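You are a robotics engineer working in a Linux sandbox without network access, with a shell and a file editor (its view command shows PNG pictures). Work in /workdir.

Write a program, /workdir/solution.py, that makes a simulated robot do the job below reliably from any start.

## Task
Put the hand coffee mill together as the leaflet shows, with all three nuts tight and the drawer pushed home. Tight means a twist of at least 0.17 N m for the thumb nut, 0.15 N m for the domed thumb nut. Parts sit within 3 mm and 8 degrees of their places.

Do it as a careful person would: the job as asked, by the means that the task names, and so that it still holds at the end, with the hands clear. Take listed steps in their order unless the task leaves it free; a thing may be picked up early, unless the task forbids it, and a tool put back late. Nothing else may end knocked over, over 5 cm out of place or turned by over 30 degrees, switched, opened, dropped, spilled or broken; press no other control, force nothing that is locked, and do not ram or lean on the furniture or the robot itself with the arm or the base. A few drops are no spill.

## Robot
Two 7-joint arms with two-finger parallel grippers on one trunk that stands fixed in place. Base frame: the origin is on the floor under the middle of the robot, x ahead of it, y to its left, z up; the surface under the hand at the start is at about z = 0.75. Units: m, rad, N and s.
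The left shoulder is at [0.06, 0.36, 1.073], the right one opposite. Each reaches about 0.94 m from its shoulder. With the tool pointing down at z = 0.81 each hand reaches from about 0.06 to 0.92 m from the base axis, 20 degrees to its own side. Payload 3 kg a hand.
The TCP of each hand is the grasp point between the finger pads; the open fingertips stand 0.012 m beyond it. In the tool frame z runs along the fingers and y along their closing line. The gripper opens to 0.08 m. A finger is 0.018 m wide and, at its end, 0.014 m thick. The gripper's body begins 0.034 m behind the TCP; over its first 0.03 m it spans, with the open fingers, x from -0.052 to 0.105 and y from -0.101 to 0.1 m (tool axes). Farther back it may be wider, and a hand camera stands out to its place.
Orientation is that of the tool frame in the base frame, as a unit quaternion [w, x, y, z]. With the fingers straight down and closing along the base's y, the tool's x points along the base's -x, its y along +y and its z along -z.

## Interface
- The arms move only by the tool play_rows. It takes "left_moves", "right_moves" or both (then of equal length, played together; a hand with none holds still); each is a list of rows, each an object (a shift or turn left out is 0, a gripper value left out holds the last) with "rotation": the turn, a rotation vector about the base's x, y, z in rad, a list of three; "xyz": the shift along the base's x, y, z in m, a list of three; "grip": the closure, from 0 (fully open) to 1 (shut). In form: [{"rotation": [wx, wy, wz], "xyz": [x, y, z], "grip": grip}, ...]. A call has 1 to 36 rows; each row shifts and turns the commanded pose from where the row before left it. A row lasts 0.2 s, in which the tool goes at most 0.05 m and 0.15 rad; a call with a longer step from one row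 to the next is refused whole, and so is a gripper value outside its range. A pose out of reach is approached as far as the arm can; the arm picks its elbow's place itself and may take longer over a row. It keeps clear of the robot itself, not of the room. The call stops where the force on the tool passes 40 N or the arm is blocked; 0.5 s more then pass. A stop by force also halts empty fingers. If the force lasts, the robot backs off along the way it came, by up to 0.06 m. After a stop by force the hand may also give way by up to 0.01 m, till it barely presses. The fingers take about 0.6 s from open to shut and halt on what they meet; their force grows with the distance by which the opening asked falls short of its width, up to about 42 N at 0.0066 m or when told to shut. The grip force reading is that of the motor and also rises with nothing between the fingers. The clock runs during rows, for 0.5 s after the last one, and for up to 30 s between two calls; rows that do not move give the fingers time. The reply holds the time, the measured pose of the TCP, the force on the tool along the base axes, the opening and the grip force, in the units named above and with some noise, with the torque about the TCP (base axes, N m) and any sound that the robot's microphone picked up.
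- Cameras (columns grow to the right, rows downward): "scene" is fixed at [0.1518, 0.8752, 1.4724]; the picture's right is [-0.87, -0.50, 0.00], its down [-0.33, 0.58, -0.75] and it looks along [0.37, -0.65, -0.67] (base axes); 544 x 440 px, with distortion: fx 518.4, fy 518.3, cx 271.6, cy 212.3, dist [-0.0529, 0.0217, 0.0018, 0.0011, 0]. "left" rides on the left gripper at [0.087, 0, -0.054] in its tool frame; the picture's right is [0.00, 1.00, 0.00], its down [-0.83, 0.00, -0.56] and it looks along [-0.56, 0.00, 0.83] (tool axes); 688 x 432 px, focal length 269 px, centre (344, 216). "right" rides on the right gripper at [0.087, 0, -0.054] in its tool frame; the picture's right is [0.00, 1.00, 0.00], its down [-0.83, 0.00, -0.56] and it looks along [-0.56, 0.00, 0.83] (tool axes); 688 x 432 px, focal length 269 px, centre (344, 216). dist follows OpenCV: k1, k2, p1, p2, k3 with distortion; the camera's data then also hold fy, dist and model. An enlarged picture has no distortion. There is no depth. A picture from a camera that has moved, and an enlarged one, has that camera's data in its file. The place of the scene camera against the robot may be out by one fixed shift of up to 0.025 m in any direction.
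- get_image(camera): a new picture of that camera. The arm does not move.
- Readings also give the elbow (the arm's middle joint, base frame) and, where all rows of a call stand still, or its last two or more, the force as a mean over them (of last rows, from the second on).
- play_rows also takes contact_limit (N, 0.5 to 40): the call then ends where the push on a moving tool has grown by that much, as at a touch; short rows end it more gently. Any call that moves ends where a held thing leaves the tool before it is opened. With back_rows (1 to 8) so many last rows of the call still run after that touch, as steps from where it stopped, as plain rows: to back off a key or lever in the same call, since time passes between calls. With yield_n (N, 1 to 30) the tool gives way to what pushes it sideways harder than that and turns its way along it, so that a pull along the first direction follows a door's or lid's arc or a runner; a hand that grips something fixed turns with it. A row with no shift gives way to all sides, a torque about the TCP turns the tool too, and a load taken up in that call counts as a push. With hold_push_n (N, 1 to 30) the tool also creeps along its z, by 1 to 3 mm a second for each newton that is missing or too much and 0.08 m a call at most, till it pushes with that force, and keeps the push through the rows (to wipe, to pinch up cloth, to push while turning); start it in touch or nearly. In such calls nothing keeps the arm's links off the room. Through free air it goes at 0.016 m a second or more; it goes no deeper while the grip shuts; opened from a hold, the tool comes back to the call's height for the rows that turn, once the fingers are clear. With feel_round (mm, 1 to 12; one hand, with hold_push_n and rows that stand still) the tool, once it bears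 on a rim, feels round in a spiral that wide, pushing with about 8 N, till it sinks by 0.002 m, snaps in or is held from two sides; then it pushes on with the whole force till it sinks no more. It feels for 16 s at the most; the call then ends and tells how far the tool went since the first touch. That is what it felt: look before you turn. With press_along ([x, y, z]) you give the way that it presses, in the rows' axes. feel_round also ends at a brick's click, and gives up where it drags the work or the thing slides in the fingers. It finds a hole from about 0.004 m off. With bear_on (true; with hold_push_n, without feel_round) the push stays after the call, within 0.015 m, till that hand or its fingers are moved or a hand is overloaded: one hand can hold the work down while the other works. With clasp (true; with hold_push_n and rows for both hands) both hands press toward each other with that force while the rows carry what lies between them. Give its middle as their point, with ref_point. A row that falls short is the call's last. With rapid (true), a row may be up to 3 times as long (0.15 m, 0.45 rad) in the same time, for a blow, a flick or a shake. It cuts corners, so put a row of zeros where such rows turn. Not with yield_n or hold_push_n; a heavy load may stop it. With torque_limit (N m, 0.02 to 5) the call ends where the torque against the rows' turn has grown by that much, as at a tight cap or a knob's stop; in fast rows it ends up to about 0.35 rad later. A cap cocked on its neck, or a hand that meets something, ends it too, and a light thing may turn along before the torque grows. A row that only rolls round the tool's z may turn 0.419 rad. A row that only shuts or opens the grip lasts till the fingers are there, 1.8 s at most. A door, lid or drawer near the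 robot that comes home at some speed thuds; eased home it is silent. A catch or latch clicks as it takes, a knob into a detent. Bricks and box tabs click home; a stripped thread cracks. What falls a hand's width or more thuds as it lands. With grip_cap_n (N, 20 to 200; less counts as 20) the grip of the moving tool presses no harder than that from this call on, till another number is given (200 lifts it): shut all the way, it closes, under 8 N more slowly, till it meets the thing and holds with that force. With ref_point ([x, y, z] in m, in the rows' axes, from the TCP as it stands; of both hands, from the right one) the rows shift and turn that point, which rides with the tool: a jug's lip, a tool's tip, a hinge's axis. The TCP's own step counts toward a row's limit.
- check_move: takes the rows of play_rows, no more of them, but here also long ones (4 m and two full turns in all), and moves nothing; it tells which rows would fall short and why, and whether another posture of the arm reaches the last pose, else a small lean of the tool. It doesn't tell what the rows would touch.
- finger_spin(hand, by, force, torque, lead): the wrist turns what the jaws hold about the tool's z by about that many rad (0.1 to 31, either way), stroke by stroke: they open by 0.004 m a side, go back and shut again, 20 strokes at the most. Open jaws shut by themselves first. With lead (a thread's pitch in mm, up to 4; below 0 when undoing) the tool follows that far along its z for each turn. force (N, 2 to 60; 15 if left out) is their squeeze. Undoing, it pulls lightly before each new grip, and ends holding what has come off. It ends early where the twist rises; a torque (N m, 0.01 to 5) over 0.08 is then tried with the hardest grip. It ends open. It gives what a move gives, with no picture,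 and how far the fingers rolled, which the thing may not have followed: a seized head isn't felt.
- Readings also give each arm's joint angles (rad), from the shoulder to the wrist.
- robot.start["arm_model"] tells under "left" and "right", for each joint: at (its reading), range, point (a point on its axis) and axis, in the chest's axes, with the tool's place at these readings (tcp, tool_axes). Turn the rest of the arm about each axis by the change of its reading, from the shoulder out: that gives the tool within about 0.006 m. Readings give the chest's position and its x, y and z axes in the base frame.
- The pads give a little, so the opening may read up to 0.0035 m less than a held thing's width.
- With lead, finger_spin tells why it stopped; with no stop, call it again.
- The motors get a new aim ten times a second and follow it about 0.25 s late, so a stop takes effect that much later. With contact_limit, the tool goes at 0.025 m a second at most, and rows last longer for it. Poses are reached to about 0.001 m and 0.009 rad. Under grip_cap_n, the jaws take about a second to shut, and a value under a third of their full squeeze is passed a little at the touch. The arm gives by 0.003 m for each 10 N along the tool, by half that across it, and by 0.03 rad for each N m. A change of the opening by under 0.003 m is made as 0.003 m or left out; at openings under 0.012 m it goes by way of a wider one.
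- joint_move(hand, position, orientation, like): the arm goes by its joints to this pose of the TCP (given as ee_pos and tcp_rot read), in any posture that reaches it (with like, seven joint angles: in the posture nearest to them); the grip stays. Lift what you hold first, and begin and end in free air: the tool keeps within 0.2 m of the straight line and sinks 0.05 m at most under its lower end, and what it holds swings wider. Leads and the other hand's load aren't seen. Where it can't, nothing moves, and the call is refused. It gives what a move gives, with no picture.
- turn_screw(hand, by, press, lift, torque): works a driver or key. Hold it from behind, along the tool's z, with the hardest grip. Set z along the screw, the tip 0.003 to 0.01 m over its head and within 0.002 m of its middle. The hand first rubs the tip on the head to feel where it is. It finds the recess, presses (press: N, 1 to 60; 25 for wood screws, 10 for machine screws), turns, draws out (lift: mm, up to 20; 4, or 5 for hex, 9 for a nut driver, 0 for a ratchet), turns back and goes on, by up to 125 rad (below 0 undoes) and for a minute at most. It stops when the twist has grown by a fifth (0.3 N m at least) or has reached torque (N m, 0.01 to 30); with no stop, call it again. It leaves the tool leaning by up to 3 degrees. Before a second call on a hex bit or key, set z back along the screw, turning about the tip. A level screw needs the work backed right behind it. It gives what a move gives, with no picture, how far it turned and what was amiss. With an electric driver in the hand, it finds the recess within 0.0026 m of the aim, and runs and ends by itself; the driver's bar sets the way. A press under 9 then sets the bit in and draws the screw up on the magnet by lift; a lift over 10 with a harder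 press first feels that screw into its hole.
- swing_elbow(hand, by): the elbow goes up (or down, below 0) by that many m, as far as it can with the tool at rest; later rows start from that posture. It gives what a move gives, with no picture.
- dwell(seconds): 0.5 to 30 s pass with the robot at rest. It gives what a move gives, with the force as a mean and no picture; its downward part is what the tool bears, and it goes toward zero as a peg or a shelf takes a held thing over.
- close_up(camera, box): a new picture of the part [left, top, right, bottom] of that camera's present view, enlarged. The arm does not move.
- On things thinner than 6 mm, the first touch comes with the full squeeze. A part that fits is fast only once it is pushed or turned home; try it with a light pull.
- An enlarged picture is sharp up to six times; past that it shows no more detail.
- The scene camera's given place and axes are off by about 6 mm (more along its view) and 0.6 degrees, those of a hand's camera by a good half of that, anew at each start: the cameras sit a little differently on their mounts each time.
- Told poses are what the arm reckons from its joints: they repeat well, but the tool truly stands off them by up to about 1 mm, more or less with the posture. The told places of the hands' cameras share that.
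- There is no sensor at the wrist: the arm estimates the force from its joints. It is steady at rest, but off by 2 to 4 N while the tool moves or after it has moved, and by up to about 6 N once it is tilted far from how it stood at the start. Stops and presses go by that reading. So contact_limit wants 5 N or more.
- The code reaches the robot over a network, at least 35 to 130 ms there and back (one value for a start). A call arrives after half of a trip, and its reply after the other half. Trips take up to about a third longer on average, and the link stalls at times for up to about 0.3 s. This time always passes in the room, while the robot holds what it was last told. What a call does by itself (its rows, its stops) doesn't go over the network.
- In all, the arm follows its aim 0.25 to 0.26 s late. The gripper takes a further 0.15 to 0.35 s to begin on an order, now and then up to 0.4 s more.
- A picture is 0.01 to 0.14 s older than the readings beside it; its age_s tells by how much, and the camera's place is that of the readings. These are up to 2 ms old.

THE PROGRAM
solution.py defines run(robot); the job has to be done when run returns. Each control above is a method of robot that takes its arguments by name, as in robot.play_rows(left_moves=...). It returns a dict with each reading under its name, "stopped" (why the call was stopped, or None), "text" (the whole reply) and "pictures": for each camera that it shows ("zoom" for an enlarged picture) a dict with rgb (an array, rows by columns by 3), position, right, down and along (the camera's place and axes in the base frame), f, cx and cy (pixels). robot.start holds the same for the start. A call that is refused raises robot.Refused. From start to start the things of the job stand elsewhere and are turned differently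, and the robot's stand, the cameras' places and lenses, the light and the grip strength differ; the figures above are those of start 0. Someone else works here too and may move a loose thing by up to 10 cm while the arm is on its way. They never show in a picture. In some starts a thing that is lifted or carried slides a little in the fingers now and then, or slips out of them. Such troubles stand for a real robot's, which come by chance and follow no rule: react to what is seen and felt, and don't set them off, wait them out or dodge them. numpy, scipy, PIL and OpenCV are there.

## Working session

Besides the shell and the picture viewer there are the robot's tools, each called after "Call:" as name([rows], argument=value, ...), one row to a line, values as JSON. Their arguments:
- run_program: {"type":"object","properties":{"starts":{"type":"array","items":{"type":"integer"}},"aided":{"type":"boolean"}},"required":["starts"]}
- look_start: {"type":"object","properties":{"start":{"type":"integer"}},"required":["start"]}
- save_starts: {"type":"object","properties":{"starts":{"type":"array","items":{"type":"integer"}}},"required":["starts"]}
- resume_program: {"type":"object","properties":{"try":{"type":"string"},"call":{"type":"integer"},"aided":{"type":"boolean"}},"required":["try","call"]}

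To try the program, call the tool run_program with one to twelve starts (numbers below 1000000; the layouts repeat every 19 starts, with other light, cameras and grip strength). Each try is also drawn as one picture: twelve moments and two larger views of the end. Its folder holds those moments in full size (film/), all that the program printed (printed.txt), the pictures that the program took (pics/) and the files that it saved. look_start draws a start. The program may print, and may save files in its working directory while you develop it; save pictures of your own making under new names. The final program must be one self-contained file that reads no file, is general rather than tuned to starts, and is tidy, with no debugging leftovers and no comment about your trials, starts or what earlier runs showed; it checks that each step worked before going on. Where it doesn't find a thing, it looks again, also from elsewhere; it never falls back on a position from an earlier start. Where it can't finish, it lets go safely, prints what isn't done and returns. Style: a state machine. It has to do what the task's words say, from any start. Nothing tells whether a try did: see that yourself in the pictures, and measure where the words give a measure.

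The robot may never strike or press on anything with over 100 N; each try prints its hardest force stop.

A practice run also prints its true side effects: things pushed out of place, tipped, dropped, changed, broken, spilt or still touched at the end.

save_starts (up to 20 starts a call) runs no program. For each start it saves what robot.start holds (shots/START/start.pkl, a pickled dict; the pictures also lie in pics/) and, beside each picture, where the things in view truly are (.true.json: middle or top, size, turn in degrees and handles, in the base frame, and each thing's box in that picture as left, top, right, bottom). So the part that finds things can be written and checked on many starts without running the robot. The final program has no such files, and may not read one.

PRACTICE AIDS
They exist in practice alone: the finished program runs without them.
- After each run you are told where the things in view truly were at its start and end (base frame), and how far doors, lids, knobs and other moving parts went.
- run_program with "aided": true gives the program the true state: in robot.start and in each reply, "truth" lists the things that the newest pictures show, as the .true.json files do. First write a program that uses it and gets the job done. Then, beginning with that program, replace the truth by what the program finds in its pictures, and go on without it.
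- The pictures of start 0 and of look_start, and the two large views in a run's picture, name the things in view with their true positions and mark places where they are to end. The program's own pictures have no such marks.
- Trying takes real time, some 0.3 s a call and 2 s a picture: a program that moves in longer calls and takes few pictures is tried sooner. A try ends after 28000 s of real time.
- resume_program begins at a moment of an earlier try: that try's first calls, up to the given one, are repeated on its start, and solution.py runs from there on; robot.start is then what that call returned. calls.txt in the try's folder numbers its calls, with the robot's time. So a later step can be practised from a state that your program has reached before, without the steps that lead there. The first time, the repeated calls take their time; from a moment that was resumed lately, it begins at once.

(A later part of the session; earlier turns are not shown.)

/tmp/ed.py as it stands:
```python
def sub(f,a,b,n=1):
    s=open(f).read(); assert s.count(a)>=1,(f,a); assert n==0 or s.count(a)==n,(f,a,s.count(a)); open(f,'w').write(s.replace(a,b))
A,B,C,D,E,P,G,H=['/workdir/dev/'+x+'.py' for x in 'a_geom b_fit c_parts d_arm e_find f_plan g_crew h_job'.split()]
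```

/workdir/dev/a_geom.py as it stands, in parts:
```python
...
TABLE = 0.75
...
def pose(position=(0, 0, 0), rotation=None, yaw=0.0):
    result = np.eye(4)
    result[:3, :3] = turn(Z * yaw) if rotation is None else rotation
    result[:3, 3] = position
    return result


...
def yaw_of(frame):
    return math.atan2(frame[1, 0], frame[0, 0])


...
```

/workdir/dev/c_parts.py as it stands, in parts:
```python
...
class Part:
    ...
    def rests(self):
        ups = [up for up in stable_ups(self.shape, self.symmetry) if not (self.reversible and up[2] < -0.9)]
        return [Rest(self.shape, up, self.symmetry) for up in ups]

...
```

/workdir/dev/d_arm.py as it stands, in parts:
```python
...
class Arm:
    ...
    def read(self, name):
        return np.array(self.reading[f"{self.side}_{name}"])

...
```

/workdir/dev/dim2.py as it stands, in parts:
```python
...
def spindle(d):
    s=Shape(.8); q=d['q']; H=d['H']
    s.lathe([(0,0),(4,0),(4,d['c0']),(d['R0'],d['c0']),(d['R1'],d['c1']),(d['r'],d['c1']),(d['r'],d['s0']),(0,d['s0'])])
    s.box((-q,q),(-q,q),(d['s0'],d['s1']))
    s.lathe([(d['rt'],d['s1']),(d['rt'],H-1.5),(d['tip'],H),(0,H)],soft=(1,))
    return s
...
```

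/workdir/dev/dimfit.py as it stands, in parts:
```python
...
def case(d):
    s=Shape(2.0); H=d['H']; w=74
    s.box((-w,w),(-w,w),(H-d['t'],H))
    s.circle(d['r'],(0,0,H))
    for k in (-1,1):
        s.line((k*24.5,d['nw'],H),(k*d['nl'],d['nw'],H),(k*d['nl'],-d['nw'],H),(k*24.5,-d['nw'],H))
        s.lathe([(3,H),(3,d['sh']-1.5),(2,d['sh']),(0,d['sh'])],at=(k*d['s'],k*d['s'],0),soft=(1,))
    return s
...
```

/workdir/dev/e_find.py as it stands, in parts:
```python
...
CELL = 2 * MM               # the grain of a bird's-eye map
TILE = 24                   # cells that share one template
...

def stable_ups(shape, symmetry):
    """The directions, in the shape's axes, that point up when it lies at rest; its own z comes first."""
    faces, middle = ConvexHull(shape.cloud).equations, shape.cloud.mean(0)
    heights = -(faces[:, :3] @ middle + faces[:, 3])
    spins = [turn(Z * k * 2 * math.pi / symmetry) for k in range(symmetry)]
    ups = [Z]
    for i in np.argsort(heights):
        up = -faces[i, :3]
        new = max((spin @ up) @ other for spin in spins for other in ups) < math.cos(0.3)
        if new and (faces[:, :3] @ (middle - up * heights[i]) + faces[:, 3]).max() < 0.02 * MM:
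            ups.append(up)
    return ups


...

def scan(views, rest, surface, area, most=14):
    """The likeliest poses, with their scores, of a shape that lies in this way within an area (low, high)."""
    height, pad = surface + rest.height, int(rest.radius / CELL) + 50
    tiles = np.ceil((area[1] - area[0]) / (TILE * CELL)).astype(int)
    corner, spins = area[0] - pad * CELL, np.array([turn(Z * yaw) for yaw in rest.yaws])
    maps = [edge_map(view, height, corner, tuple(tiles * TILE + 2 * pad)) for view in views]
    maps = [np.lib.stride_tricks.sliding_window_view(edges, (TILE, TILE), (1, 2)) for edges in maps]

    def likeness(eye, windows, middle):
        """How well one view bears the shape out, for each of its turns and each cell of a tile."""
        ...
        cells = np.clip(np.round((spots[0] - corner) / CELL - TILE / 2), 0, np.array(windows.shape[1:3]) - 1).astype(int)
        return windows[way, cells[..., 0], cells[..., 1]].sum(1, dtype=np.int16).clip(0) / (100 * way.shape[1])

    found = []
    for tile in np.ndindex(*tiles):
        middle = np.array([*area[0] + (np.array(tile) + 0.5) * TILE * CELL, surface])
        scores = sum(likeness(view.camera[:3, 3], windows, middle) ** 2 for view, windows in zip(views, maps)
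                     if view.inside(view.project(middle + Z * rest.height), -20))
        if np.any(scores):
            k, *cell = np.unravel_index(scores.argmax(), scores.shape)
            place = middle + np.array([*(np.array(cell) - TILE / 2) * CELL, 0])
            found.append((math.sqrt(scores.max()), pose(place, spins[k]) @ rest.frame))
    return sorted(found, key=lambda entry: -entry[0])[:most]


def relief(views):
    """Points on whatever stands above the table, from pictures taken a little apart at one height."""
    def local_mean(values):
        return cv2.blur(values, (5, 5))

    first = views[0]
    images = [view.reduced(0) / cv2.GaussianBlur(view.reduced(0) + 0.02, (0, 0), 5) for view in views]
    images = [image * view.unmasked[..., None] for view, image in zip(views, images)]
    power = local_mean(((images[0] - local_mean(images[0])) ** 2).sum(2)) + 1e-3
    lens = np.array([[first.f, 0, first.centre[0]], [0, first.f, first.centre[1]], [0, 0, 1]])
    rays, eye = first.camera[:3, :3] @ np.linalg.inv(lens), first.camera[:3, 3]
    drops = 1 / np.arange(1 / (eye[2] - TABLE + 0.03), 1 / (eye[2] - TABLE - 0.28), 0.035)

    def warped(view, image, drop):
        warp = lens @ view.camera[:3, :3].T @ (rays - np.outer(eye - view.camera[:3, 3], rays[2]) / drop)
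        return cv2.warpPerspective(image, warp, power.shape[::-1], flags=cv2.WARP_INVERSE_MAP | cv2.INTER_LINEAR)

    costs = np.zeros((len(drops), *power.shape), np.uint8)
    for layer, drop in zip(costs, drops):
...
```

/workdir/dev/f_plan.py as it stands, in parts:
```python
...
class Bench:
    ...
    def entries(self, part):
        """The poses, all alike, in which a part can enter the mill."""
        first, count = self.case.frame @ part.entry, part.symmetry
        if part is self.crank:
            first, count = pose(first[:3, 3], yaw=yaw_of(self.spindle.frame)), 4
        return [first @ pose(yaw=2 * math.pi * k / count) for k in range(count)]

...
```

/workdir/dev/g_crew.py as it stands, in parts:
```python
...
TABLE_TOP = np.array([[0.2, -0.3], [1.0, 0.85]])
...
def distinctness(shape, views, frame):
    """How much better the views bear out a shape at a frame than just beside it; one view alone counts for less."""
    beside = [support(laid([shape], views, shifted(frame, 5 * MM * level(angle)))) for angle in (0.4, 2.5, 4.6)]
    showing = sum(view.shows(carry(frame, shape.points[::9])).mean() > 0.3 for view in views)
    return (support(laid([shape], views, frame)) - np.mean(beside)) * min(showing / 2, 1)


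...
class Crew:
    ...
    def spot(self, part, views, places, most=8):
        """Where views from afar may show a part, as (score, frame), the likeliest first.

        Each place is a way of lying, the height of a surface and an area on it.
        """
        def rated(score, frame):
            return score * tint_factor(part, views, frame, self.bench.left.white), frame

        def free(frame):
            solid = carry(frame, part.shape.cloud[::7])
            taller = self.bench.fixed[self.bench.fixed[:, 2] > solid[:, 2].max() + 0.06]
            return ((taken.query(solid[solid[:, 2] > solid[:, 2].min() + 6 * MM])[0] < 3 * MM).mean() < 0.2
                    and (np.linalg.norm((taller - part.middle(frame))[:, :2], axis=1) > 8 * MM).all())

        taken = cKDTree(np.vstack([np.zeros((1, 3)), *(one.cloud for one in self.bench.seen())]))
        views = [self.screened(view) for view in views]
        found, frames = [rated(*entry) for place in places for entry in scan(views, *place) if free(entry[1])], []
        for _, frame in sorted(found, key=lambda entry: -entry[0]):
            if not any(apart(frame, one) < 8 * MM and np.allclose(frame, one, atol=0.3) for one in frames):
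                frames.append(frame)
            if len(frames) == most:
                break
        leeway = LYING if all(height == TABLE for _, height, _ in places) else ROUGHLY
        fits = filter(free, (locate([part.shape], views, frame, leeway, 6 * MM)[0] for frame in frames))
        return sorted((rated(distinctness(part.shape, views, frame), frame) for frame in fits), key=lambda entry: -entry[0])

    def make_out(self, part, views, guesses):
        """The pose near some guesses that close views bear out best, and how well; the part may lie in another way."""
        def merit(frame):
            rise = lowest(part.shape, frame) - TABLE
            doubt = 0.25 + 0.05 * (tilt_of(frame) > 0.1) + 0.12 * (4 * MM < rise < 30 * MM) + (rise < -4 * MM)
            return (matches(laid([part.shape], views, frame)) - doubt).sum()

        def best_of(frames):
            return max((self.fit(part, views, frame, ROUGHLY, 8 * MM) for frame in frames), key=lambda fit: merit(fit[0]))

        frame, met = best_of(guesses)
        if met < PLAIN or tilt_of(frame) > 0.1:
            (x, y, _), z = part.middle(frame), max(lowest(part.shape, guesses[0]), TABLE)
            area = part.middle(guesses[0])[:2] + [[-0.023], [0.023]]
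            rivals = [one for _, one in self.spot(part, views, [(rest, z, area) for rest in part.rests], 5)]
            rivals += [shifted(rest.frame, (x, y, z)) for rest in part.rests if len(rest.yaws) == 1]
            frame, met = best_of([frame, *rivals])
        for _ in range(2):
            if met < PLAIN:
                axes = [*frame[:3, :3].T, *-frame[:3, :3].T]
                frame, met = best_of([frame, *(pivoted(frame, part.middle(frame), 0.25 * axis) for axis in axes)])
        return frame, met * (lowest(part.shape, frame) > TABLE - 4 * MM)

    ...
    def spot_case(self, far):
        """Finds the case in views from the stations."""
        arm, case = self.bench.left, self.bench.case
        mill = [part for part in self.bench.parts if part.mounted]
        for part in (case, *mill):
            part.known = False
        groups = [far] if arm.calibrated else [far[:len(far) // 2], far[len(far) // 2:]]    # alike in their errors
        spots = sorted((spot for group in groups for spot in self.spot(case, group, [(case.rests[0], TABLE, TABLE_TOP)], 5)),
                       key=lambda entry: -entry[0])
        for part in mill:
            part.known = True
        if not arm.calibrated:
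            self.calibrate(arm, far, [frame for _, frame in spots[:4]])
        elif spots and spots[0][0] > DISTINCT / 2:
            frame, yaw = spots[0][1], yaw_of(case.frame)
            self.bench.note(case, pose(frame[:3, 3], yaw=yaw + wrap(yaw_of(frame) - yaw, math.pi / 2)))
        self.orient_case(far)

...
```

```bash
cd /workdir && python3 - <<'E'
exec(open('/tmp/ed.py').read())
sub(E,'''def scan(views, rest, surface, area, most=14):
    """The likeliest poses, with their scores, of a shape that lies in this way within an area (low, high)."""''','''def scan(views, rest, surface, area, each=1):
    """The likeliest poses, with their scores, of a shape that lies in this way within an area (low, high): so many
    for each tile."""''')
sub(E,'''        if np.any(scores):
            k, *cell = np.unravel_index(scores.argmax(), scores.shape)
            place = middle + np.array([*(np.array(cell) - TILE / 2) * CELL, 0])
            found.append((math.sqrt(scores.max()), pose(place, spins[k]) @ rest.frame))
    return sorted(found, key=lambda entry: -entry[0])[:most]
''','''        for k in np.argsort(-scores.max((1, 2)))[:each] if np.any(scores) else ():
            cell = np.array(divmod(scores[k].argmax(), TILE))
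            place = middle + np.array([*(cell - TILE / 2) * CELL, 0])
            found.append((math.sqrt(scores[k].max()), pose(place, spins[k]) @ rest.frame))
    return ranked(found)[:14]
''')
sub(E,'''def stable_ups(''','''def ranked(findings):
    """Findings that begin with their scores, the best first."""
    return sorted(findings, key=lambda finding: -finding[0])


def stable_ups(''')
sub(G,'''            rivals = [one for _, one in self.spot(part, views, [(rest, z, area) for rest in part.rests], 5)]
''','''            rivals = [one for _, one in ranked(one for rest in part.rests for one in scan(views, rest, z, area, 3))[:12]]
''')
sub(G,"for _, frame in sorted(found, key=lambda entry: -entry[0]):","for _, frame in ranked(found):")
sub(G,"return sorted((rated(distinctness(part.shape, views, frame), frame) for frame in fits), key=lambda entry: -entry[0])","return ranked(rated(distinctness(part.shape, views, frame), frame) for frame in fits)")
sub(G,'''        spots = sorted((spot for group in groups for spot in self.spot(case, group, [(case.rests[0], TABLE, TABLE_TOP)], 5)),
                       key=lambda entry: -entry[0])''','''        spots = ranked(spot for group in groups for spot in self.spot(case, group, [(case.rests[0], TABLE, TABLE_TOP)], 5))''')
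sub(P,'''        first, count = self.case.frame @ part.entry, part.symmetry
        if part is self.crank:
            first, count = pose(first[:3, 3], yaw=yaw_of(self.spindle.frame)), 4
        return [first @ pose(yaw=2 * math.pi * k / count) for k in range(count)]''','''        entry, count = self.case.frame @ part.entry, part.symmetry
        if part is self.crank:
            entry, count = pose(entry[:3, 3], yaw=yaw_of(self.spindle.frame)), 4
        return [entry @ pose(yaw=2 * math.pi * k / count) for k in range(count)]''')
sub(E,'''    first = views[0]
''','''    lead = views[0]
''')
sub(E,"[[first.f, 0, first.centre[0]], [0, first.f, first.centre[1]], [0, 0, 1]]","[[lead.f, 0, lead.centre[0]], [0, lead.f, lead.centre[1]], [0, 0, 1]]")
sub(E,"rays, eye = first.camera[:3, :3] @ np.linalg.inv(lens), first.camera[:3, 3]","rays, eye = lead.camera[:3, :3] @ np.linalg.inv(lens), lead.camera[:3, 3]")
E
grep -n "first" dev/[a-h]_*.py | grep -v '"""' | head -30; cat dev/off.py; head -5 runs/038_start99/calls.txt; ls runs/038_start99/pics | head -8; grep -c make_out runs/0[23]*/log.txt | grep -v ':0' | wc -l
```

```text
dev/c_parts.py:169:            for which, side in (("first", 1), ("second", -1))]
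dev/d_arm.py:170:        first, last = (self.within_reach(stance(tool[:3, 3], heading_of(tool))) for tool in (self.tool, goal))
dev/d_arm.py:171:        legs = (self.tool, first, 0), (first, last, swing), (last, goal, 0)
dev/d_arm.py:256:        for first in range(0, len(rows), 36):
dev/d_arm.py:257:            stopped = self.call("play_rows", **{f"{self.side}_moves": rows[first:first + 36]}, **options)["stopped"]
dev/f_plan.py:28:def first(findings):
dev/f_plan.py:127:            found = first(search())
dev/f_plan.py:357:        move = (first(self.direct(arm, part, part.frame, scores) for arm in self.arms)
dev/f_plan.py:358:                or first(self.staged(arm, part, nearer) for arm in self.arms))
dev/f_plan.py:362:            move = first(self.staged(arm, part, rightable) for arm in self.arms)
dev/g_crew.py:416:        firsts = [group[0] for group in groups]
dev/g_crew.py:417:        self.spot_case(firsts)
dev/g_crew.py:419:        self.measure_case(firsts)
dev/g_crew.py:426:            spots = self.spot(part, firsts, [(part.rests[0], TABLE, TABLE_TOP)])
dev/g_crew.py:429:        self.find_bottles(firsts)
dev/g_crew.py:433:                self.confirm(part, self.spot(part, firsts, [(part.rests[0], TABLE, TABLE_TOP)]))
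dev/h_job.py:39:        self.step = self.bench.case         # the first part of the leaflet that is not done
import sys,time,pickle; sys.path.insert(0,'/workdir/dev'); import sv,lay
for f in 'a_geom b_fit e_find c_parts d_arm f_plan g_crew h_job'.split(): exec(compile(open(f'/workdir/dev/{f}.py').read(),f,'exec'))
NM={'mill case':'case','burr spindle':'spindle','ring burr':'ring','hopper':'hopper','thumb nut':'nut','thrust collar':'collar','crank':'crank','domed thumb nut':'dome','grounds drawer':'drawer'}
def tp(t): n=NM[t['name']]; return pose(t['centre'][:2]+[TABLE],yaw=math.radians(t['yaw']))@pose({'crank':(-.0438,0,0),'drawer':(0,-.0447,0)}.get(n,(0,0,0)))
def fmt(T): return '[%.1f %.1f %.1f] yaw %.1f tilt %.2f'%(*(T[:3,3]/MM),math.degrees(yaw_of(T)),math.degrees(tilt_of(T)))
class R0:
    def __init__(s,k): s.start=pickle.load(open(f'/workdir/shots/{k}/start.pkl','rb'))
def bench(k):
    r=R0(k); b=Bench(Arm(r,'left'),Arm(r,'right')); T=lay.truth(k); nuts=list(b.nuts); fx=[]
    for t in T:
        n=NM.get(t['name'])
        if n:
            p=(nuts.pop(0) if nuts else b.case) if n=="nut" else getattr(b,n)
            if not p.known: p.frame=tp(t); p.known=True
        elif 'syrup' in t['name']:
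            fx.append(carry(pose(t['centre'][:2]+[TABLE],yaw=math.radians(t['yaw'])),Shape(2).box((-25,25),(-25,25),(0,105)).box((-10,10),(-10,10),(105,132)).cloud))
            if 'vanilla' in t['name']: sh=np.array(t['centre'])-(.628,-.165,.816)
    L=([np.array(t['centre']) for t in T if 'leaflet' in t['name']]+[np.array((.91,.33,0))])[0]-sh
    for y0,y1,x0 in((L[1]-.21,L[1]+.21,L[0]-.0965),(-.6,-.185,.82)):
        fx.append(np.array([(x0+s*.12,y,TABLE+s*.265) for s in np.arange(0,1,.02) for y in np.arange(y0,y1,.006)])+sh)
    fx.append(carry(pose(np.array((.72,.41,.75))+sh),Shape(2).lathe([(0,0),(22,0),(22,15),(0,15)]).cloud))
    b.fixed=np.vstack(fx); return b
def desc(m,fr):
    if m is None: return None
    t=fr@m.hold.grip; g=m.goal@m.hold.grip
    return '%s %s h%.1f>%.1f lean %.2f %s'%(m.hold.arm.side[0],m.hold.part.name[:6],heading_of(t),heading_of(g),math.atan2(t[2,0],-t[2,2]),'fit' if m.fitting else 'to '+fmt(m.goal))
1 2.2 s play_rows
2 6.6 s play_rows
3 7.5 s swing_elbow
4 10.7 s play_rows
5 10.7 s get_image
000_left.json
000_left.png
000_right.json
000_right.png
000_scene.json
000_scene.png
006_left.json
006_left.png
25
```

```bash
cd /workdir && cat dev/z_debug.py; grep -h "make_out" runs/03[1-8]*/log.txt | wc -l; grep "make_out" runs/03[0178]*/log.txt | cut -c6-170
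```

```text
# ---- development only
import pickle, time, traceback, sys
_LOG=open('log.txt','w',buffering=1); _N=[0]; _T=[0.0]; _C=[0]; _J=[None]; _TAG=['']; _CAP=[1900]
def log(*a): print('%6.1f c%d'%(_T[0],_C[0]),*a,file=_LOG)
def fmt(T): return '[%.1f %.1f %.1f] y%.1f t%.1f'%(*(T[:3,3]/MM),math.degrees(yaw_of(T)),math.degrees(tilt_of(T)))
def _draw(placed,tag):
    ims={}
    for view,shape,rel in placed:
        if id(view) not in ims: ims[id(view)]=(255*(view.rgb[:,:,::-1]/255.)**0.7).astype(np.uint8).copy()
        im=ims[id(view)]; t=Trace(view,shape,rel,0.6*MM)
        if len(t.points):
            m=t.likeness(np.zeros(len(t.points)),0.2*MM)[0].max(1)
            for (u,v),k in zip(t.pixels,m): cv2.circle(im,(int(u*16),int(v*16)),12,(0,255,0) if k>0.4 else (0,0,255),-1,cv2.LINE_AA,4)
    for k,im in enumerate(ims.values()): cv2.imwrite('d%03d_%s%d.jpg'%(_N[0],tag,k),im,[1,80])
    _N[0]+=1
def _name(shape):
    j=_J[0]; return next((p.name.split()[0] for p in j.bench.parts if p.shape is shape),'square')
_locate=locate
def locate(shapes,views,guess,leeway,reach):
    f,m=_locate(shapes,views,guess,leeway,reach); who=sys._getframe(1).f_code.co_name
    if who=='fit': who=sys._getframe(2).f_code.co_name
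    if who not in('spot','<listcomp>','<genexpr>','sight_square','best_of') and _J[0].bench.case.frame is not None:
        b=_J[0].bench; n=_name(shapes[0]); rel=inverse(b.case.frame)@f
        log('   fit d%03d'%_N[0],who,n,'met %.2f'%m,'d',((f[:3,3]-guess[:3,3])/MM).round(1),np.degrees(turn_between(guess,f)).round(1),fmt(f) if n=='case' or np.linalg.norm(rel[:2,3])>.2 else 'rel '+fmt(rel))
        _draw(laid(shapes,views,f),n)
    elif who=='sight_square': _J[0]._sq=(views,shapes); _J[0]._sqm=getattr(_J[0],'_sqm',[])[-3:]+[round(m,2)]
    return f,m
def _after(cls,name,fn):
    old=getattr(cls,name)
    def new(self,*a,**k):
        r=old(self,*a,**k); fn(self,r,*a,**k); return r
    setattr(cls,name,new)
def _sq(c,r,arm):
    f=c.bench.spindle.frame@pose(Z*SQUARE*MM); log('   square d%03d'%_N[0],[float(x) for x in _J[0]._sqm],r,fmt(inverse(c.bench.case.frame)@f)); _draw(laid(_J[0]._sq[1],_J[0]._sq[0],f),'square')
_after(Crew,'sight_square',_sq)
def _spot(c,r,part,views,*a):
    white=c.bench.left.white
    log('   spot',part.name,' | '.join('%.2f %s'%(s,fmt(f)) for s,f in r[:(5 if part.tint is None else 3)]),'tint',[np.round(t,2).tolist() for t in [v.tint(part.shape,r[0][1],white) for v in views] if t is not None][:2] if r else '')
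_after(Crew,'spot',_spot)
def _mo(c,r,part,views,guesses):
    guess=guesses[0]
    log('   make_out d%03d'%_N[0],part.name,'met %.2f'%r[1],fmt(guess),'->',fmt(r[0])); _draw(laid([part.shape],views,r[0]),'ex')
_after(Crew,'make_out',_mo)
def _cal(c,r,arm,views,*a):
    P=laid([c.bench.case.shape],views,c.bench.case.frame)
    log('   calib',arm.side,(arm.mount[:3,3]/MM).round(2),turn_between(np.eye(4),arm.mount).round(4),'met %.2f'%support(P),fmt(c.bench.case.frame))
_after(Crew,'calibrate',_cal)
def _ori(c,r,views):
    f=c.bench.case.frame; F=[f@pose(yaw=k*math.pi/2) for k in range(4)]
    log('   orient',fmt(f),'tops',[round(float(support(laid([c.bench.case.shape],views,g))),2) for g in F[:2]],'fronts',[round((matches(laid([c.opening],views,g))-.3).sum()) for g in F])
_after(Crew,'orient_case',_ori)
_after(Arm,'feel',lambda a,r,t,*x:log('   feel short %.1f'%(r/MM),'F',a.reading[a.side+'_ft_force'],'side',((a.tool[:3,3]-t[:3,3])/MM).round(1)))
_after(Arm,'grip',lambda a,r,o:log('   grip %.1f'%(a.opening/MM),a.reading[a.side+'_finger_force']))
_travel=Crew.travel
def travel(c,arm,goal,*a):
    t0,q0=arm.tool,arm.joints
    try: _travel(c,arm,goal,*a)
    except Setback as e:
        log('   travel:',e,'from',fmt(t0),'h%.2f'%heading_of(t0),q0.round(2).tolist(),'to',fmt(goal),'h%.2f'%heading_of(goal),'now',fmt(arm.tool)); _save(_J[0],'plan'); raise
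Crew.travel=travel
_after(Arm,'wriggle',lambda a,r,t,*x:log('   wriggle short %.1f'%(r/MM),'F',a.reading[a.side+'_ft_force'],'side',((a.tool[:3,3]-t[:3,3])/MM).round(1)))
_follow=Arm.follow
def follow(a,poses,*x,**k):
    tr=a.track(poses) if len(poses)>6 else None; _follow(a,poses,*x,**k)
    if tr and (np.abs(tr[-1]-a.joints).max()>.15): log('   track',tr[-1].round(2),'real',a.joints.round(2))
Arm.follow=follow
_call=Arm.call
def _tour(c,r,steps):
    if len(steps)>1: pickle.dump(([[dict(rgb=cv2.imencode('.png',v.rgb)[1],told=v.told,f=v.f,centre=v.centre) for v in g] for g in r],_J[0]._start.get('truth')),open('tour.pk','wb'))
_after(Crew,'tour',_tour)
TIME_ALLOWED=1700; SETBACKS_A_STEP=8
def call(self,name,**k):
    _C[0]+=1; t0=_T[0]
    if _T[0]>_CAP[0] or _C[0]>1800: raise KeyboardInterrupt('cap')
    try: r=getattr(self.robot,name)(**k)
    except self.robot.Refused as e: log('   REFUSED',name,e); raise Refused(f'{name} was refused: {e}')
    _T[0]=r.get('t',_T[0])
    if r.get('stopped') or name in('joint_move','swing_elbow','finger_spin'): log('   call',name,'%.1fs'%(_T[0]-t0),r.get('stopped'),r.get('fingers rolled',''),'q',np.round(r.get(self.side+'_joint angles',[]),2).tolist())
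    if f'{self.side}_ee_pos' in r: self.reading=r
    if 'left the tool' in (r.get('stopped') or ''): raise Dropped('the part slipped out of the fingers')
    return r
Arm.call=call
def _wrap(name):
    old=getattr(Job,name)
    def new(self):
        t0=time.process_time(); m=self.move
        log(name.upper(),self.step.name)
        _save(self,name)
        try: r=old(self)
        except Setback as e: log('  SETBACK',e); raise
        except Exception: log('  SETBACK ERROR',traceback.format_exc()); raise
        if name=='plan' and r is State.GRASP:
            m=self.move; t=m.hold.part.frame@m.hold.grip; g=m.goal@m.hold.grip
            log('  move',m.hold.arm.side,m.hold.part.name,'at',fmt(m.hold.part.frame),'h%.1f>%.1f lean %.2f>%.2f'%(heading_of(t),heading_of(g),math.atan2(t[2,0],-t[2,2]),math.atan2(g[2,0],-g[2,2])),'fit' if m.fitting else 'to '+fmt(m.goal),'cpu %.1f'%(time.process_time()-t0))
        return r
    setattr(Job,name,new)
def _save(j,name):
    if name=='plan':
        b=j.bench
        pickle.dump(dict(fixed=b.fixed.astype(np.float32),parts=[(p.frame,p.known,p.mounted,p.done,p.spoilt) for p in b.parts],arms=[(a.mount,a.calibrated,{k:v for k,v in a.reading.items() if k not in('pictures','truth')}) for a in b.arms],start=None),open('st%03d.pk'%_C[0],'wb'))
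for _s in State:
    if _s is not State.END: _wrap(_s.name.lower())
def run(robot):
    j=_J[0]=Job(robot); j._start=robot.start; pickle.dump(robot.start,open('start.pk','wb'))
    try: j.run()
    except BaseException: log(traceback.format_exc()); print(traceback.format_exc()[-600:])
    log('END cpu %.0f'%time.process_time())
116
030_start79/log.txt: 111.2 c50    make_out d000 domed nut met 0.62 [572.1 387.9 750.4] y0.0 t0.0 -> [572.5 387.9 749.7] y0.0 t1.2
031_start81/log.txt: 884.3 c533    make_out d149 drawer met 0.72 [654.1 183.8 790.5] y-47.4 t177.0 -> [654.3 183.4 749.4] y132.6 t0.4
031_start83/log.txt: 115.3 c51    make_out d000 domed nut met 0.54 [660.8 425.5 750.1] y-0.0 t0.0 -> [661.5 424.6 749.2] y14.3 t1.2
031_start83/log.txt: 240.5 c124    make_out d020 ring burr met 0.63 [341.6 267.9 749.6] y-6.4 t0.0 -> [341.9 267.9 750.0] y-7.4 t0.1
031_start84/log.txt: 663.8 c372    make_out d104 collar met 0.85 [343.4 28.7 750.2] y-0.0 t0.0 -> [343.0 28.7 750.7] y0.0 t0.4
031_start84/log.txt: 767.0 c447    make_out d125 domed nut met 0.28 [548.5 124.6 849.2] y65.4 t88.3 -> [531.9 151.3 845.3] y27.4 t105.1
031_start84/log.txt: 775.8 c451    make_out d126 domed nut met 0.37 [427.3 132.6 850.9] y108.6 t77.6 -> [460.8 155.8 853.8] y-73.2 t88.9
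031_start84/log.txt: 786.0 c455    make_out d127 domed nut met 0.24 [463.0 -168.7 749.9] y-0.0 t0.0 -> [517.0 -151.6 747.2] y14.2 t4.8
031_start84/log.txt: 831.6 c471    make_out d128 domed nut met 0.59 [529.1 368.3 764.6] y-143.7 t175.9 -> [529.4 368.4 750.0] y-28.7 t1.1
031_start87/log.txt: 118.4 c51    make_out d000 ring burr met 0.64 [547.1 358.0 750.1] y152.4 t0.0 -> [547.3 357.8 750.2] y151.5 t0.4
031_start87/log.txt: 128.2 c55    make_out d001 domed nut met 0.55 [649.4 268.3 750.8] y-0.0 t0.0 -> [649.8 268.1 748.8] y28.7 t1.3
031_start88/log.txt: 114.6 c51    make_out d000 domed nut met 0.50 [693.1 152.3 750.8] y-0.0 t0.0 -> [693.0 152.9 749.7] y0.6 t1.0
031_start88/log.txt: 290.2 c154    make_out d019 ring burr met 0.10 [279.9 25.2 769.5] y0.6 t59.2 -> [262.6 34.9 771.6] y82.3 t70.9
031_start88/log.txt: 311.6 c158    make_out d020 ring burr met 0.24 [648.2 270.3 860.9] y143.0 t92.7 -> [650.2 266.0 867.8] y128.7 t88.6
031_start88/log.txt: 336.5 c163    make_out d021 ring burr met 0.30 [512.0 -8.9 770.0] y113.0 t61.5 -> [592.1 18.5 771.9] y77.7 t63.2
031_start88/log.txt: 410.0 c181    make_out d022 ring burr met 0.17 [247.5 -203.5 769.9] y45.4 t61.5 -> [213.2 -217.6 781.1] y-59.4 t113.3
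031_start88/log.txt: 431.4 c188    make_out d023 ring burr met 0.52 [248.1 -257.1 769.7] y45.4 t61.5 -> [265.7 -242.2 773.4] y86.5 t96.7
031_start88/log.txt: 602.7 c267    make_out d032 ring burr met 0.42 [697.5 335.3 773.1] y127.1 t90.0 -> [697.2 280.9 777.6] y-45.2 t99.9
031_start88/log.txt: 622.4 c271    make_out d033 ring burr met 0.32 [588.0 259.4 888.4] y-0.9 t120.2 -> [632.4 314.0 876.6] y-105.6 t68.7
031_start88/log.txt: 778.9 c332    make_out d034 ring burr met 0.47 [245.7 -260.2 770.0] y43.4 t61.5 -> [189.9 -261.3 773.6] y172.7 t62.3
031_start89/log.txt: 156.6 c65    make_out d000 spindle met 0.32 [823.2 501.5 766.7] y-89.9 t97.7 -> [816.6 501.1 763.8] y-169.8 t93.9
031_start89/log.txt: 165.7 c69    make_out d001 spindle met 0.30 [622.7 295.7 866.9] y-90.1 t94.4 -> [567.8 299.3 860.4] y84.5 t91.7
031_start89/log.txt: 210.8 c85    make_out d002 spindle met 0.23 [578.6 117.8 852.7] y3.1 t96.7 -> [732.3 154.7 840.5] y-173.4 t104.0
031_start89/log.txt: 220.6 c89    make_out d003 spindle met 0.29 [821.5 232.2 768.3] y88.2 t97.6 -> [817.8 278.9 870.5] y179.5 t178.8
031_start89/log.txt: 229.4 c93    make_out d004 spindle met 0.28 [583.5 113.7 868.2] y3.5 t97.6 -> [692.2 124.7 855.6] y76.2 t85.8
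031_start89/log.txt: 278.8 c111    make_out d005 spindle met 0.66 [677.4 533.4 750.9] y-0.0 t0.0 -> [677.0 533.8 749.8] y0.0 t0.2
031_start89/log.txt: 419.6 c192    make_out d020 ring burr met 0.74 [435.6 137.5 749.1] y102.2 t0.0 -> [435.9 137.8 750.5] y102.2 t0.1
031_start89/log.txt:1087.3 c545    make_out d148 crank met 0.65 [404.6 207.7 750.0] y-84.0 t0.0 -> [404.8 209.0 763.4] y-82.5 t161.4
031_start89/log.txt:1138.5 c573    make_out d155 crank met 0.64 [404.9 208.1 750.3] y-83.2 t0.0 -> [404.8 209.0 763.0] y-82.6 t161.5
031_start89/log.txt:1158.2 c579    make_out d156 crank met 0.66 [404.9 207.7 750.2] y-83.1 t0.0 -> [404.9 209.1 763.3] y-82.5 t161.4
031_start89/log.txt:1268.5 c633    make_out d159 crank met 0.65 [404.7 207.8 750.1] y-83.3 t0.0 -> [404.7 208.8 762.8] y-82.5 t161.4
031_start89/log.txt:1288.0 c639    make_out d160 crank met 0.64 [404.4 207.9 750.2] y-83.2 t0.0 -> [404.8 208.9 763.1] y-82.6 t161.4
031_start92/log.txt:1003.1 c593    make_out d168 drawer met 0.68 [619.6 202.6 762.8] y0.0 t0.0 -> [615.0 179.3 755.4] y-2.5 t7.0
031_start92/log.txt:1344.3 c752    make_out d191 drawer met 0.66 [546.2 342.9 776.7] y89.1 t90.0 -> [621.9 346.8 804.8] y-3.6 t173.1
037_start89/log.txt: 115.0 c52    make_out d000 domed nut met 0.25 [720.3 -7.5 749.1] y0.0 t0.0 -> [712.7 -11.2 774.6] y-136.9 t153.2
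037_start89/log.txt: 801.8 c433    make_out d106 domed nut met 0.00 [821.3 -79.8 765.3] y-144.9 t175.9 -> [822.1 -82.2 763.4] y-143.9 t178.9
037_start89/log.txt: 815.5 c438    make_out d107 domed nut met 0.29 [572.4 248.6 850.4] y86.0 t86.8 -> [568.6 247.0 851.4] y85.4 t80.2
037_start89/log.txt: 823.7 c442    make_out d108 domed nut met 0.41 [618.8 298.6 861.2] y-0.1 t89.7 -> [678.9 324.1 851.6] y-0.7 t5.0
037_start89/log.txt: 869.4 c459    make_out d109 domed nut met 0.18 [472.3 465.9 762.3] y-89.7 t90.0 -> [506.9 453.5 767.6] y103.4 t96.0
037_start89/log.txt: 877.8 c463    make_out d110 domed nut met 0.19 [473.5 415.5 762.7] y-90.5 t90.0 -> [466.2 411.4 767.3] y-140.6 t159.0
037_start89/log.txt: 886.3 c467    make_out d111 domed nut met 0.36 [471.8 535.5 763.7] y-90.3 t90.0 -> [454.9 541.2 762.5] y81.4 t77.0
037_start89/log.txt: 934.2 c483    make_out d112 domed nut met 0.30 [815.3 431.9 758.7] y82.3 t90.0 -> [836.0 420.0 748.4] y15.4 t1.8
037_start89/log.txt: 943.1 c487    make_out d113 domed nut met 0.35 [816.6 295.0 759.3] y79.0 t90.0 -> [819.4 305.0 758.1] y82.7 t71.3
037_start89/log.txt: 953.1 c491    make_out d114 domed nut met 0.41 [669.2 206.5 839.1] y-0.0 t1.3 -> [672.2 206.8 839.2] y-7.1 t33.3
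037_start89/log.txt: 998.8 c507    make_out d115 domed nut met 0.35 [803.7 561.1 762.2] y88.8 t90.0 -> [795.2 608.8 766.3] y147.2 t136.6
037_start89/log.txt:1010.1 c511    make_out d116 domed nut met 0.29 [586.7 173.5 844.8] y83.6 t83.8 -> [641.4 153.4 837.9] y132.1 t81.3
037_start89/log.txt:1019.1 c515    make_out d117 domed nut met 0.42 [730.5 214.2 852.3] y88.6 t90.9 -> [807.6 204.8 847.3] y-32.1 t75.2
038_start100/log.txt: 175.7 c100    make_out d014 ring burr met 0.28 [614.2 508.0 749.9] y63.7 t0.1 -> [622.9 521.7 767.2] y156.2 t58.1
038_start100/log.txt: 211.8 c108    make_out d015 ring burr met 0.75 [580.3 439.1 749.5] y1.4 t0.0 -> [581.0 439.5 750.0] y64.8 t0.1
038_start101/log.txt: 116.8 c51    make_out d000 spindle met 0.63 [763.4 349.8 750.2] y0.0 t0.1 -> [763.2 349.8 749.9] y0.0 t0.3
038_start101/log.txt: 216.7 c127    make_out d061 ring burr met 0.75 [601.0 442.8 750.0] y146.5 t0.1 -> [601.5 439.9 750.9] y148.0 t0.5
038_start101/log.txt: 240.5 c142    make_out d064 ring burr met 0.72 [617.8 363.8 750.0] y86.9 t0.1 -> [617.4 351.2 774.1] y65.0 t89.9
038_start101/log.txt: 293.3 c176    make_out d071 second thumb nut met 0.14 [418.5 234.3 750.1] y0.1 t0.8 -> [418.9 231.6 751.3] y13.7 t9.1
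038_start101/log.txt: 305.6 c182    make_out d072 second thumb nut met 0.59 [397.1 317.7 750.2] y-0.0 t0.0 -> [396.5 319.0 770.5] y-165.7 t179.7
038_start101/log.txt: 478.6 c262    make_out d077 ring burr met 0.21 [246.6 -118.8 769.5] y43.8 t61.5 -> [213.8 -130.2 780.2] y-66.9 t114.6
038_start101/log.txt: 498.5 c266    make_out d078 ring burr met 0.28 [246.2 -102.8 769.3] y-44.7 t61.5 -> [244.1 -82.9 776.8] y-47.7 t74.2
038_start101/log.txt: 518.5 c270    make_out d079 ring burr met 0.30 [247.8 110.4 769.8] y0.3 t59.3 -> [236.0 105.8 770.6] y94.8 t84.2
038_start101/log.txt: 588.3 c286    make_out d080 ring burr met 0.18 [611.4 -225.0 773.2] y-82.0 t90.0 -> [613.9 -236.7 770.1] y-81.0 t90.4
038_start101/log.txt: 665.6 c303    make_out d081 ring burr met 0.27 [217.7 130.8 785.6] y-54.1 t121.3 -> [252.1 155.1 771.8] y90.3 t86.9
038_start101/log.txt: 687.6 c307    make_out d082 ring burr met 0.75 [617.0 351.0 773.3] y64.8 t90.0 -> [617.4 350.9 773.7] y-115.0 t90.0
038_start101/log.txt: 724.3 c315    make_out d083 ring burr met 0.69 [567.4 350.9 773.7] y-115.0 t90.0 -> [588.6 352.6 773.4] y90.5 t90.0
038_start101/log.txt: 761.6 c337    make_out d087 second thumb nut met 0.63 [419.8 439.7 768.2] y-165.4 t179.1 -> [419.7 439.6 768.3] y180.0 t179.7
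038_start101/log.txt: 792.3 c359    make_out d091 second thumb nut met 0.62 [539.5 480.2 768.5] y-179.6 t177.7 -> [539.7 480.0 768.0] y-165.3 t179.6
038_start101/log.txt: 817.1 c367    make_out d092 second thumb nut met 0.68 [539.7 480.7 749.4] y0.0 t0.0 -> [539.8 480.0 768.0] y180.0 t179.7
038_start101/log.txt: 848.5 c389    make_out d096 second thumb nut met 0.70 [460.0 340.7 768.5] y120.1 t177.3 -> [459.4 341.2 768.5] y120.1 t179.5
038_start101/log.txt: 877.2 c411    make_out d100 second thumb nut met 0.67 [540.3 479.9 768.4] y120.0 t178.0 -> [539.5 480.0 768.7] y-180.0 t179.7
038_start101/log.txt: 907.5 c432    make_out d104 second thumb nut met 0.55 [459.9 340.4 768.4] y120.1 t177.8 -> [458.9 340.2 768.6] y118.7 t177.1
038_start101/log.txt: 937.1 c454    make_out d108 second thumb nut met 0.61 [479.0 439.9 768.4] y118.9 t177.8 -> [479.1 439.9 768.7] y-179.6 t179.4
038_start101/log.txt: 967.5 c476    make_out d112 second thumb nut met 0.58 [580.6 479.5 768.5] y-179.6 t177.5 -> [579.6 478.7 768.1] y166.0 t179.2
038_start101/log.txt: 991.2 c484    make_out d113 second thumb nut met 0.67 [579.9 479.3 749.5] y0.0 t0.0 -> [579.4 478.6 768.3] y-180.0 t179.8
038_start101/log.txt:1021.4 c506    make_out d117 second thumb nut met 0.60 [480.1 440.7 768.4] y-180.0 t178.0 -> [479.9 440.3 768.7] y179.7 t179.6
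038_start101/log.txt:1047.3 c515    make_out d118 second thumb nut met 0.36 [613.5 648.9 755.5] y124.9 t53.8 -> [616.0 648.8 752.9] y120.2 t59.6
038_start101/log.txt:1055.1 c519    make_out d119 second thumb nut met 0.61 [477.8 436.5 762.3] y-88.4 t90.0 -> [479.8 440.0 768.4] y165.7 t179.4
038_start102/log.txt: 117.2 c53    make_out d000 domed nut met 0.60 [661.1 429.7 750.1] y0.0 t0.0 -> [661.9 426.3 750.3] y-14.7 t1.4
038_start103/log.txt: 529.2 c319    make_out d075 second thumb nut met 0.73 [868.9 42.3 751.5] y0.0 t0.1 -> [868.3 41.9 750.9] y0.0 t0.3
038_start103/log.txt: 543.8 c323    make_out d076 second thumb nut met 0.78 [868.3 41.9 750.9] y0.0 t0.3 -> [868.2 42.0 750.9] y0.0 t0.3
038_start103/log.txt: 819.0 c472    make_out d118 domed nut met 0.62 [529.3 368.2 765.3] y-143.8 t175.9 -> [528.5 368.1 750.5] y14.3 t0.6
038_start103/log.txt:1114.4 c632    make_out d171 drawer met 0.76 [371.7 503.3 750.0] y-168.8 t0.0 -> [372.2 503.9 750.0] y-168.7 t0.3
038_start94/log.txt: 133.8 c70    make_out d023 spindle met 0.23 [483.7 377.1 750.0] y0.5 t0.0 -> [512.2 376.4 751.2] y-16.9 t21.4
038_start94/log.txt: 146.9 c76    make_out d024 spindle met 0.61 [498.2 386.3 768.0] y73.9 t97.7 -> [499.5 385.9 768.1] y-1.8 t97.6
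038_start94/log.txt: 170.7 c91    make_out d034 spindle met 0.24 [551.3 322.2 758.5] y-55.0 t62.4 -> [570.0 356.6 750.0] y-0.0 t1.9
038_start94/log.txt: 195.5 c99    make_out d035 spindle met 0.55 [437.6 432.2 768.1] y38.5 t97.7 -> [432.8 439.4 767.9] y-24.7 t97.6
038_start94/log.txt: 636.4 c325    make_out d108 second thumb nut met 0.64 [441.4 161.7 749.1] y0.0 t0.0 -> [441.7 161.3 749.4] y-0.0 t0.6
038_start94/log.txt: 681.0 c333    make_out d109 second thumb nut met 0.66 [406.3 126.0 749.4] y-0.0 t0.6 -> [411.0 147.4 749.6] y-0.0 t0.9
038_start94/log.txt: 725.7 c341    make_out d110 second thumb nut met 0.66 [446.3 112.0 749.6] y-0.0 t0.9 -> [441.7 134.4 749.6] y-0.0 t0.7
038_start95/log.txt: 121.5 c54    make_out d000 domed nut met 0.61 [755.4 194.7 751.0] y-0.0 t0.0 -> [755.8 194.5 750.5] y-13.9 t1.2
038_start95/log.txt: 296.6 c199    make_out d043 first thumb nut met 0.11 [720.5 165.5 750.0] y-0.6 t0.4 -> [718.6 168.7 755.7] y0.5 t16.1
038_start95/log.txt: 322.5 c207    make_out d044 first thumb nut met 0.67 [743.5 116.9 750.5] y-0.0 t0.0 -> [743.8 116.0 750.6] y-0.0 t0.1
038_start97/log.txt: 114.6 c51    make_out d000 hopper met 0.67 [668.0 592.1 750.8] y136.8 t0.1 -> [667.6 592.5 749.7] y136.7 t0.1
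038_start97/log.txt: 124.1 c55    make_out d001 ring burr met 0.67 [606.3 409.0 749.9] y103.4 t0.0 -> [605.9 408.8 750.0] y-165.0 t0.1
038_start97/log.txt: 954.6 c561    make_out d179 drawer met 0.13 [463.7 -24.7 750.4] y-54.7 t0.1 -> [455.4 -23.2 751.8] y-40.7 t4.6
038_start97/log.txt: 980.8 c569    make_out d180 drawer met 0.67 [396.0 39.4 749.3] y-52.8 t0.1 -> [395.9 39.6 749.8] y-52.8 t0.2
038_start98/log.txt: 116.7 c51    make_out d000 domed nut met 0.61 [572.6 389.5 749.7] y-0.0 t0.0 -> [573.1 388.6 749.7] y-0.3 t1.6
038_start99/log.txt: 116.0 c51    make_out d000 spindle met 0.60 [624.7 598.9 749.7] y-0.0 t0.1 -> [624.6 598.9 749.4] y-14.4 t0.2
038_start99/log.txt: 280.2 c183    make_out d049 first thumb nut met 0.38 [747.7 209.7 750.0] y-3.4 t0.2 -> [733.5 211.4 761.8] y-75.4 t101.6
038_start99/log.txt: 330.6 c200    make_out d050 first thumb nut met 0.34 [817.2 116.5 753.8] y-140.9 t53.7 -> [815.7 126.8 767.2] y-151.3 t177.4
038_start99/log.txt: 375.3 c216    make_out d051 first thumb nut met 0.32 [575.4 242.9 851.6] y-0.2 t3.5 -> [589.4 221.8 864.4] y-73.1 t92.6
038_start99/log.txt: 384.6 c220    make_out d052 first thumb nut met 0.17 [476.4 470.2 762.5] y-90.2 t90.0 -> [490.8 458.1 751.5] y0.1 t4.3
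038_start99/log.txt: 392.2 c224    make_out d053 first thumb nut met 0.31 [646.8 355.8 850.3] y0.5 t94.2 -> [658.6 362.3 840.0] y28.4 t10.7
038_start99/log.txt: 435.0 c240    make_out d054 first thumb nut met 0.36 [826.5 102.9 753.2] y87.7 t53.7 -> [815.1 127.7 750.1] y1.8 t24.0
038_start99/log.txt: 442.6 c244    make_out d055 first thumb nut met 0.35 [810.2 124.0 749.6] y0.0 t0.0 -> [816.4 126.7 766.4] y-166.3 t177.4
038_start99/log.txt: 485.5 c260    make_out d056 first thumb nut met 0.45 [683.9 255.7 868.8] y-39.5 t98.7 -> [662.3 251.0 866.7] y-180.0 t151.4
038_start99/log.txt: 493.5 c264    make_out d057 first thumb nut met 0.26 [708.9 332.0 847.9] y-174.1 t95.0 -> [702.9 345.5 841.5] y-5.4 t28.1
038_start99/log.txt: 503.0 c268    make_out d058 first thumb nut met 0.23 [482.7 577.6 755.4] y-89.8 t53.8 -> [468.1 605.6 753.1] y-5.0 t17.6
038_start99/log.txt: 590.9 c317    make_out d059 first thumb nut met 0.67 [810.4 124.2 751.3] y-0.0 t0.0 -> [808.7 134.4 754.6] y8.7 t48.9
038_start99/log.txt: 684.7 c379    make_out d073 first thumb nut met 0.63 [808.7 134.4 754.6] y8.7 t48.9 -> [807.6 134.0 755.2] y8.7 t49.2
038_start99/log.txt: 701.4 c383    make_out d074 first thumb nut met 0.69 [807.6 134.0 755.2] y8.7 t49.2 -> [808.5 134.2 755.2] y8.8 t48.9
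038_start99/log.txt: 717.2 c387    make_out d075 first thumb nut met 0.66 [808.5 134.2 755.2] y8.8 t48.9 -> [808.8 134.4 754.7] y8.8 t48.8
```

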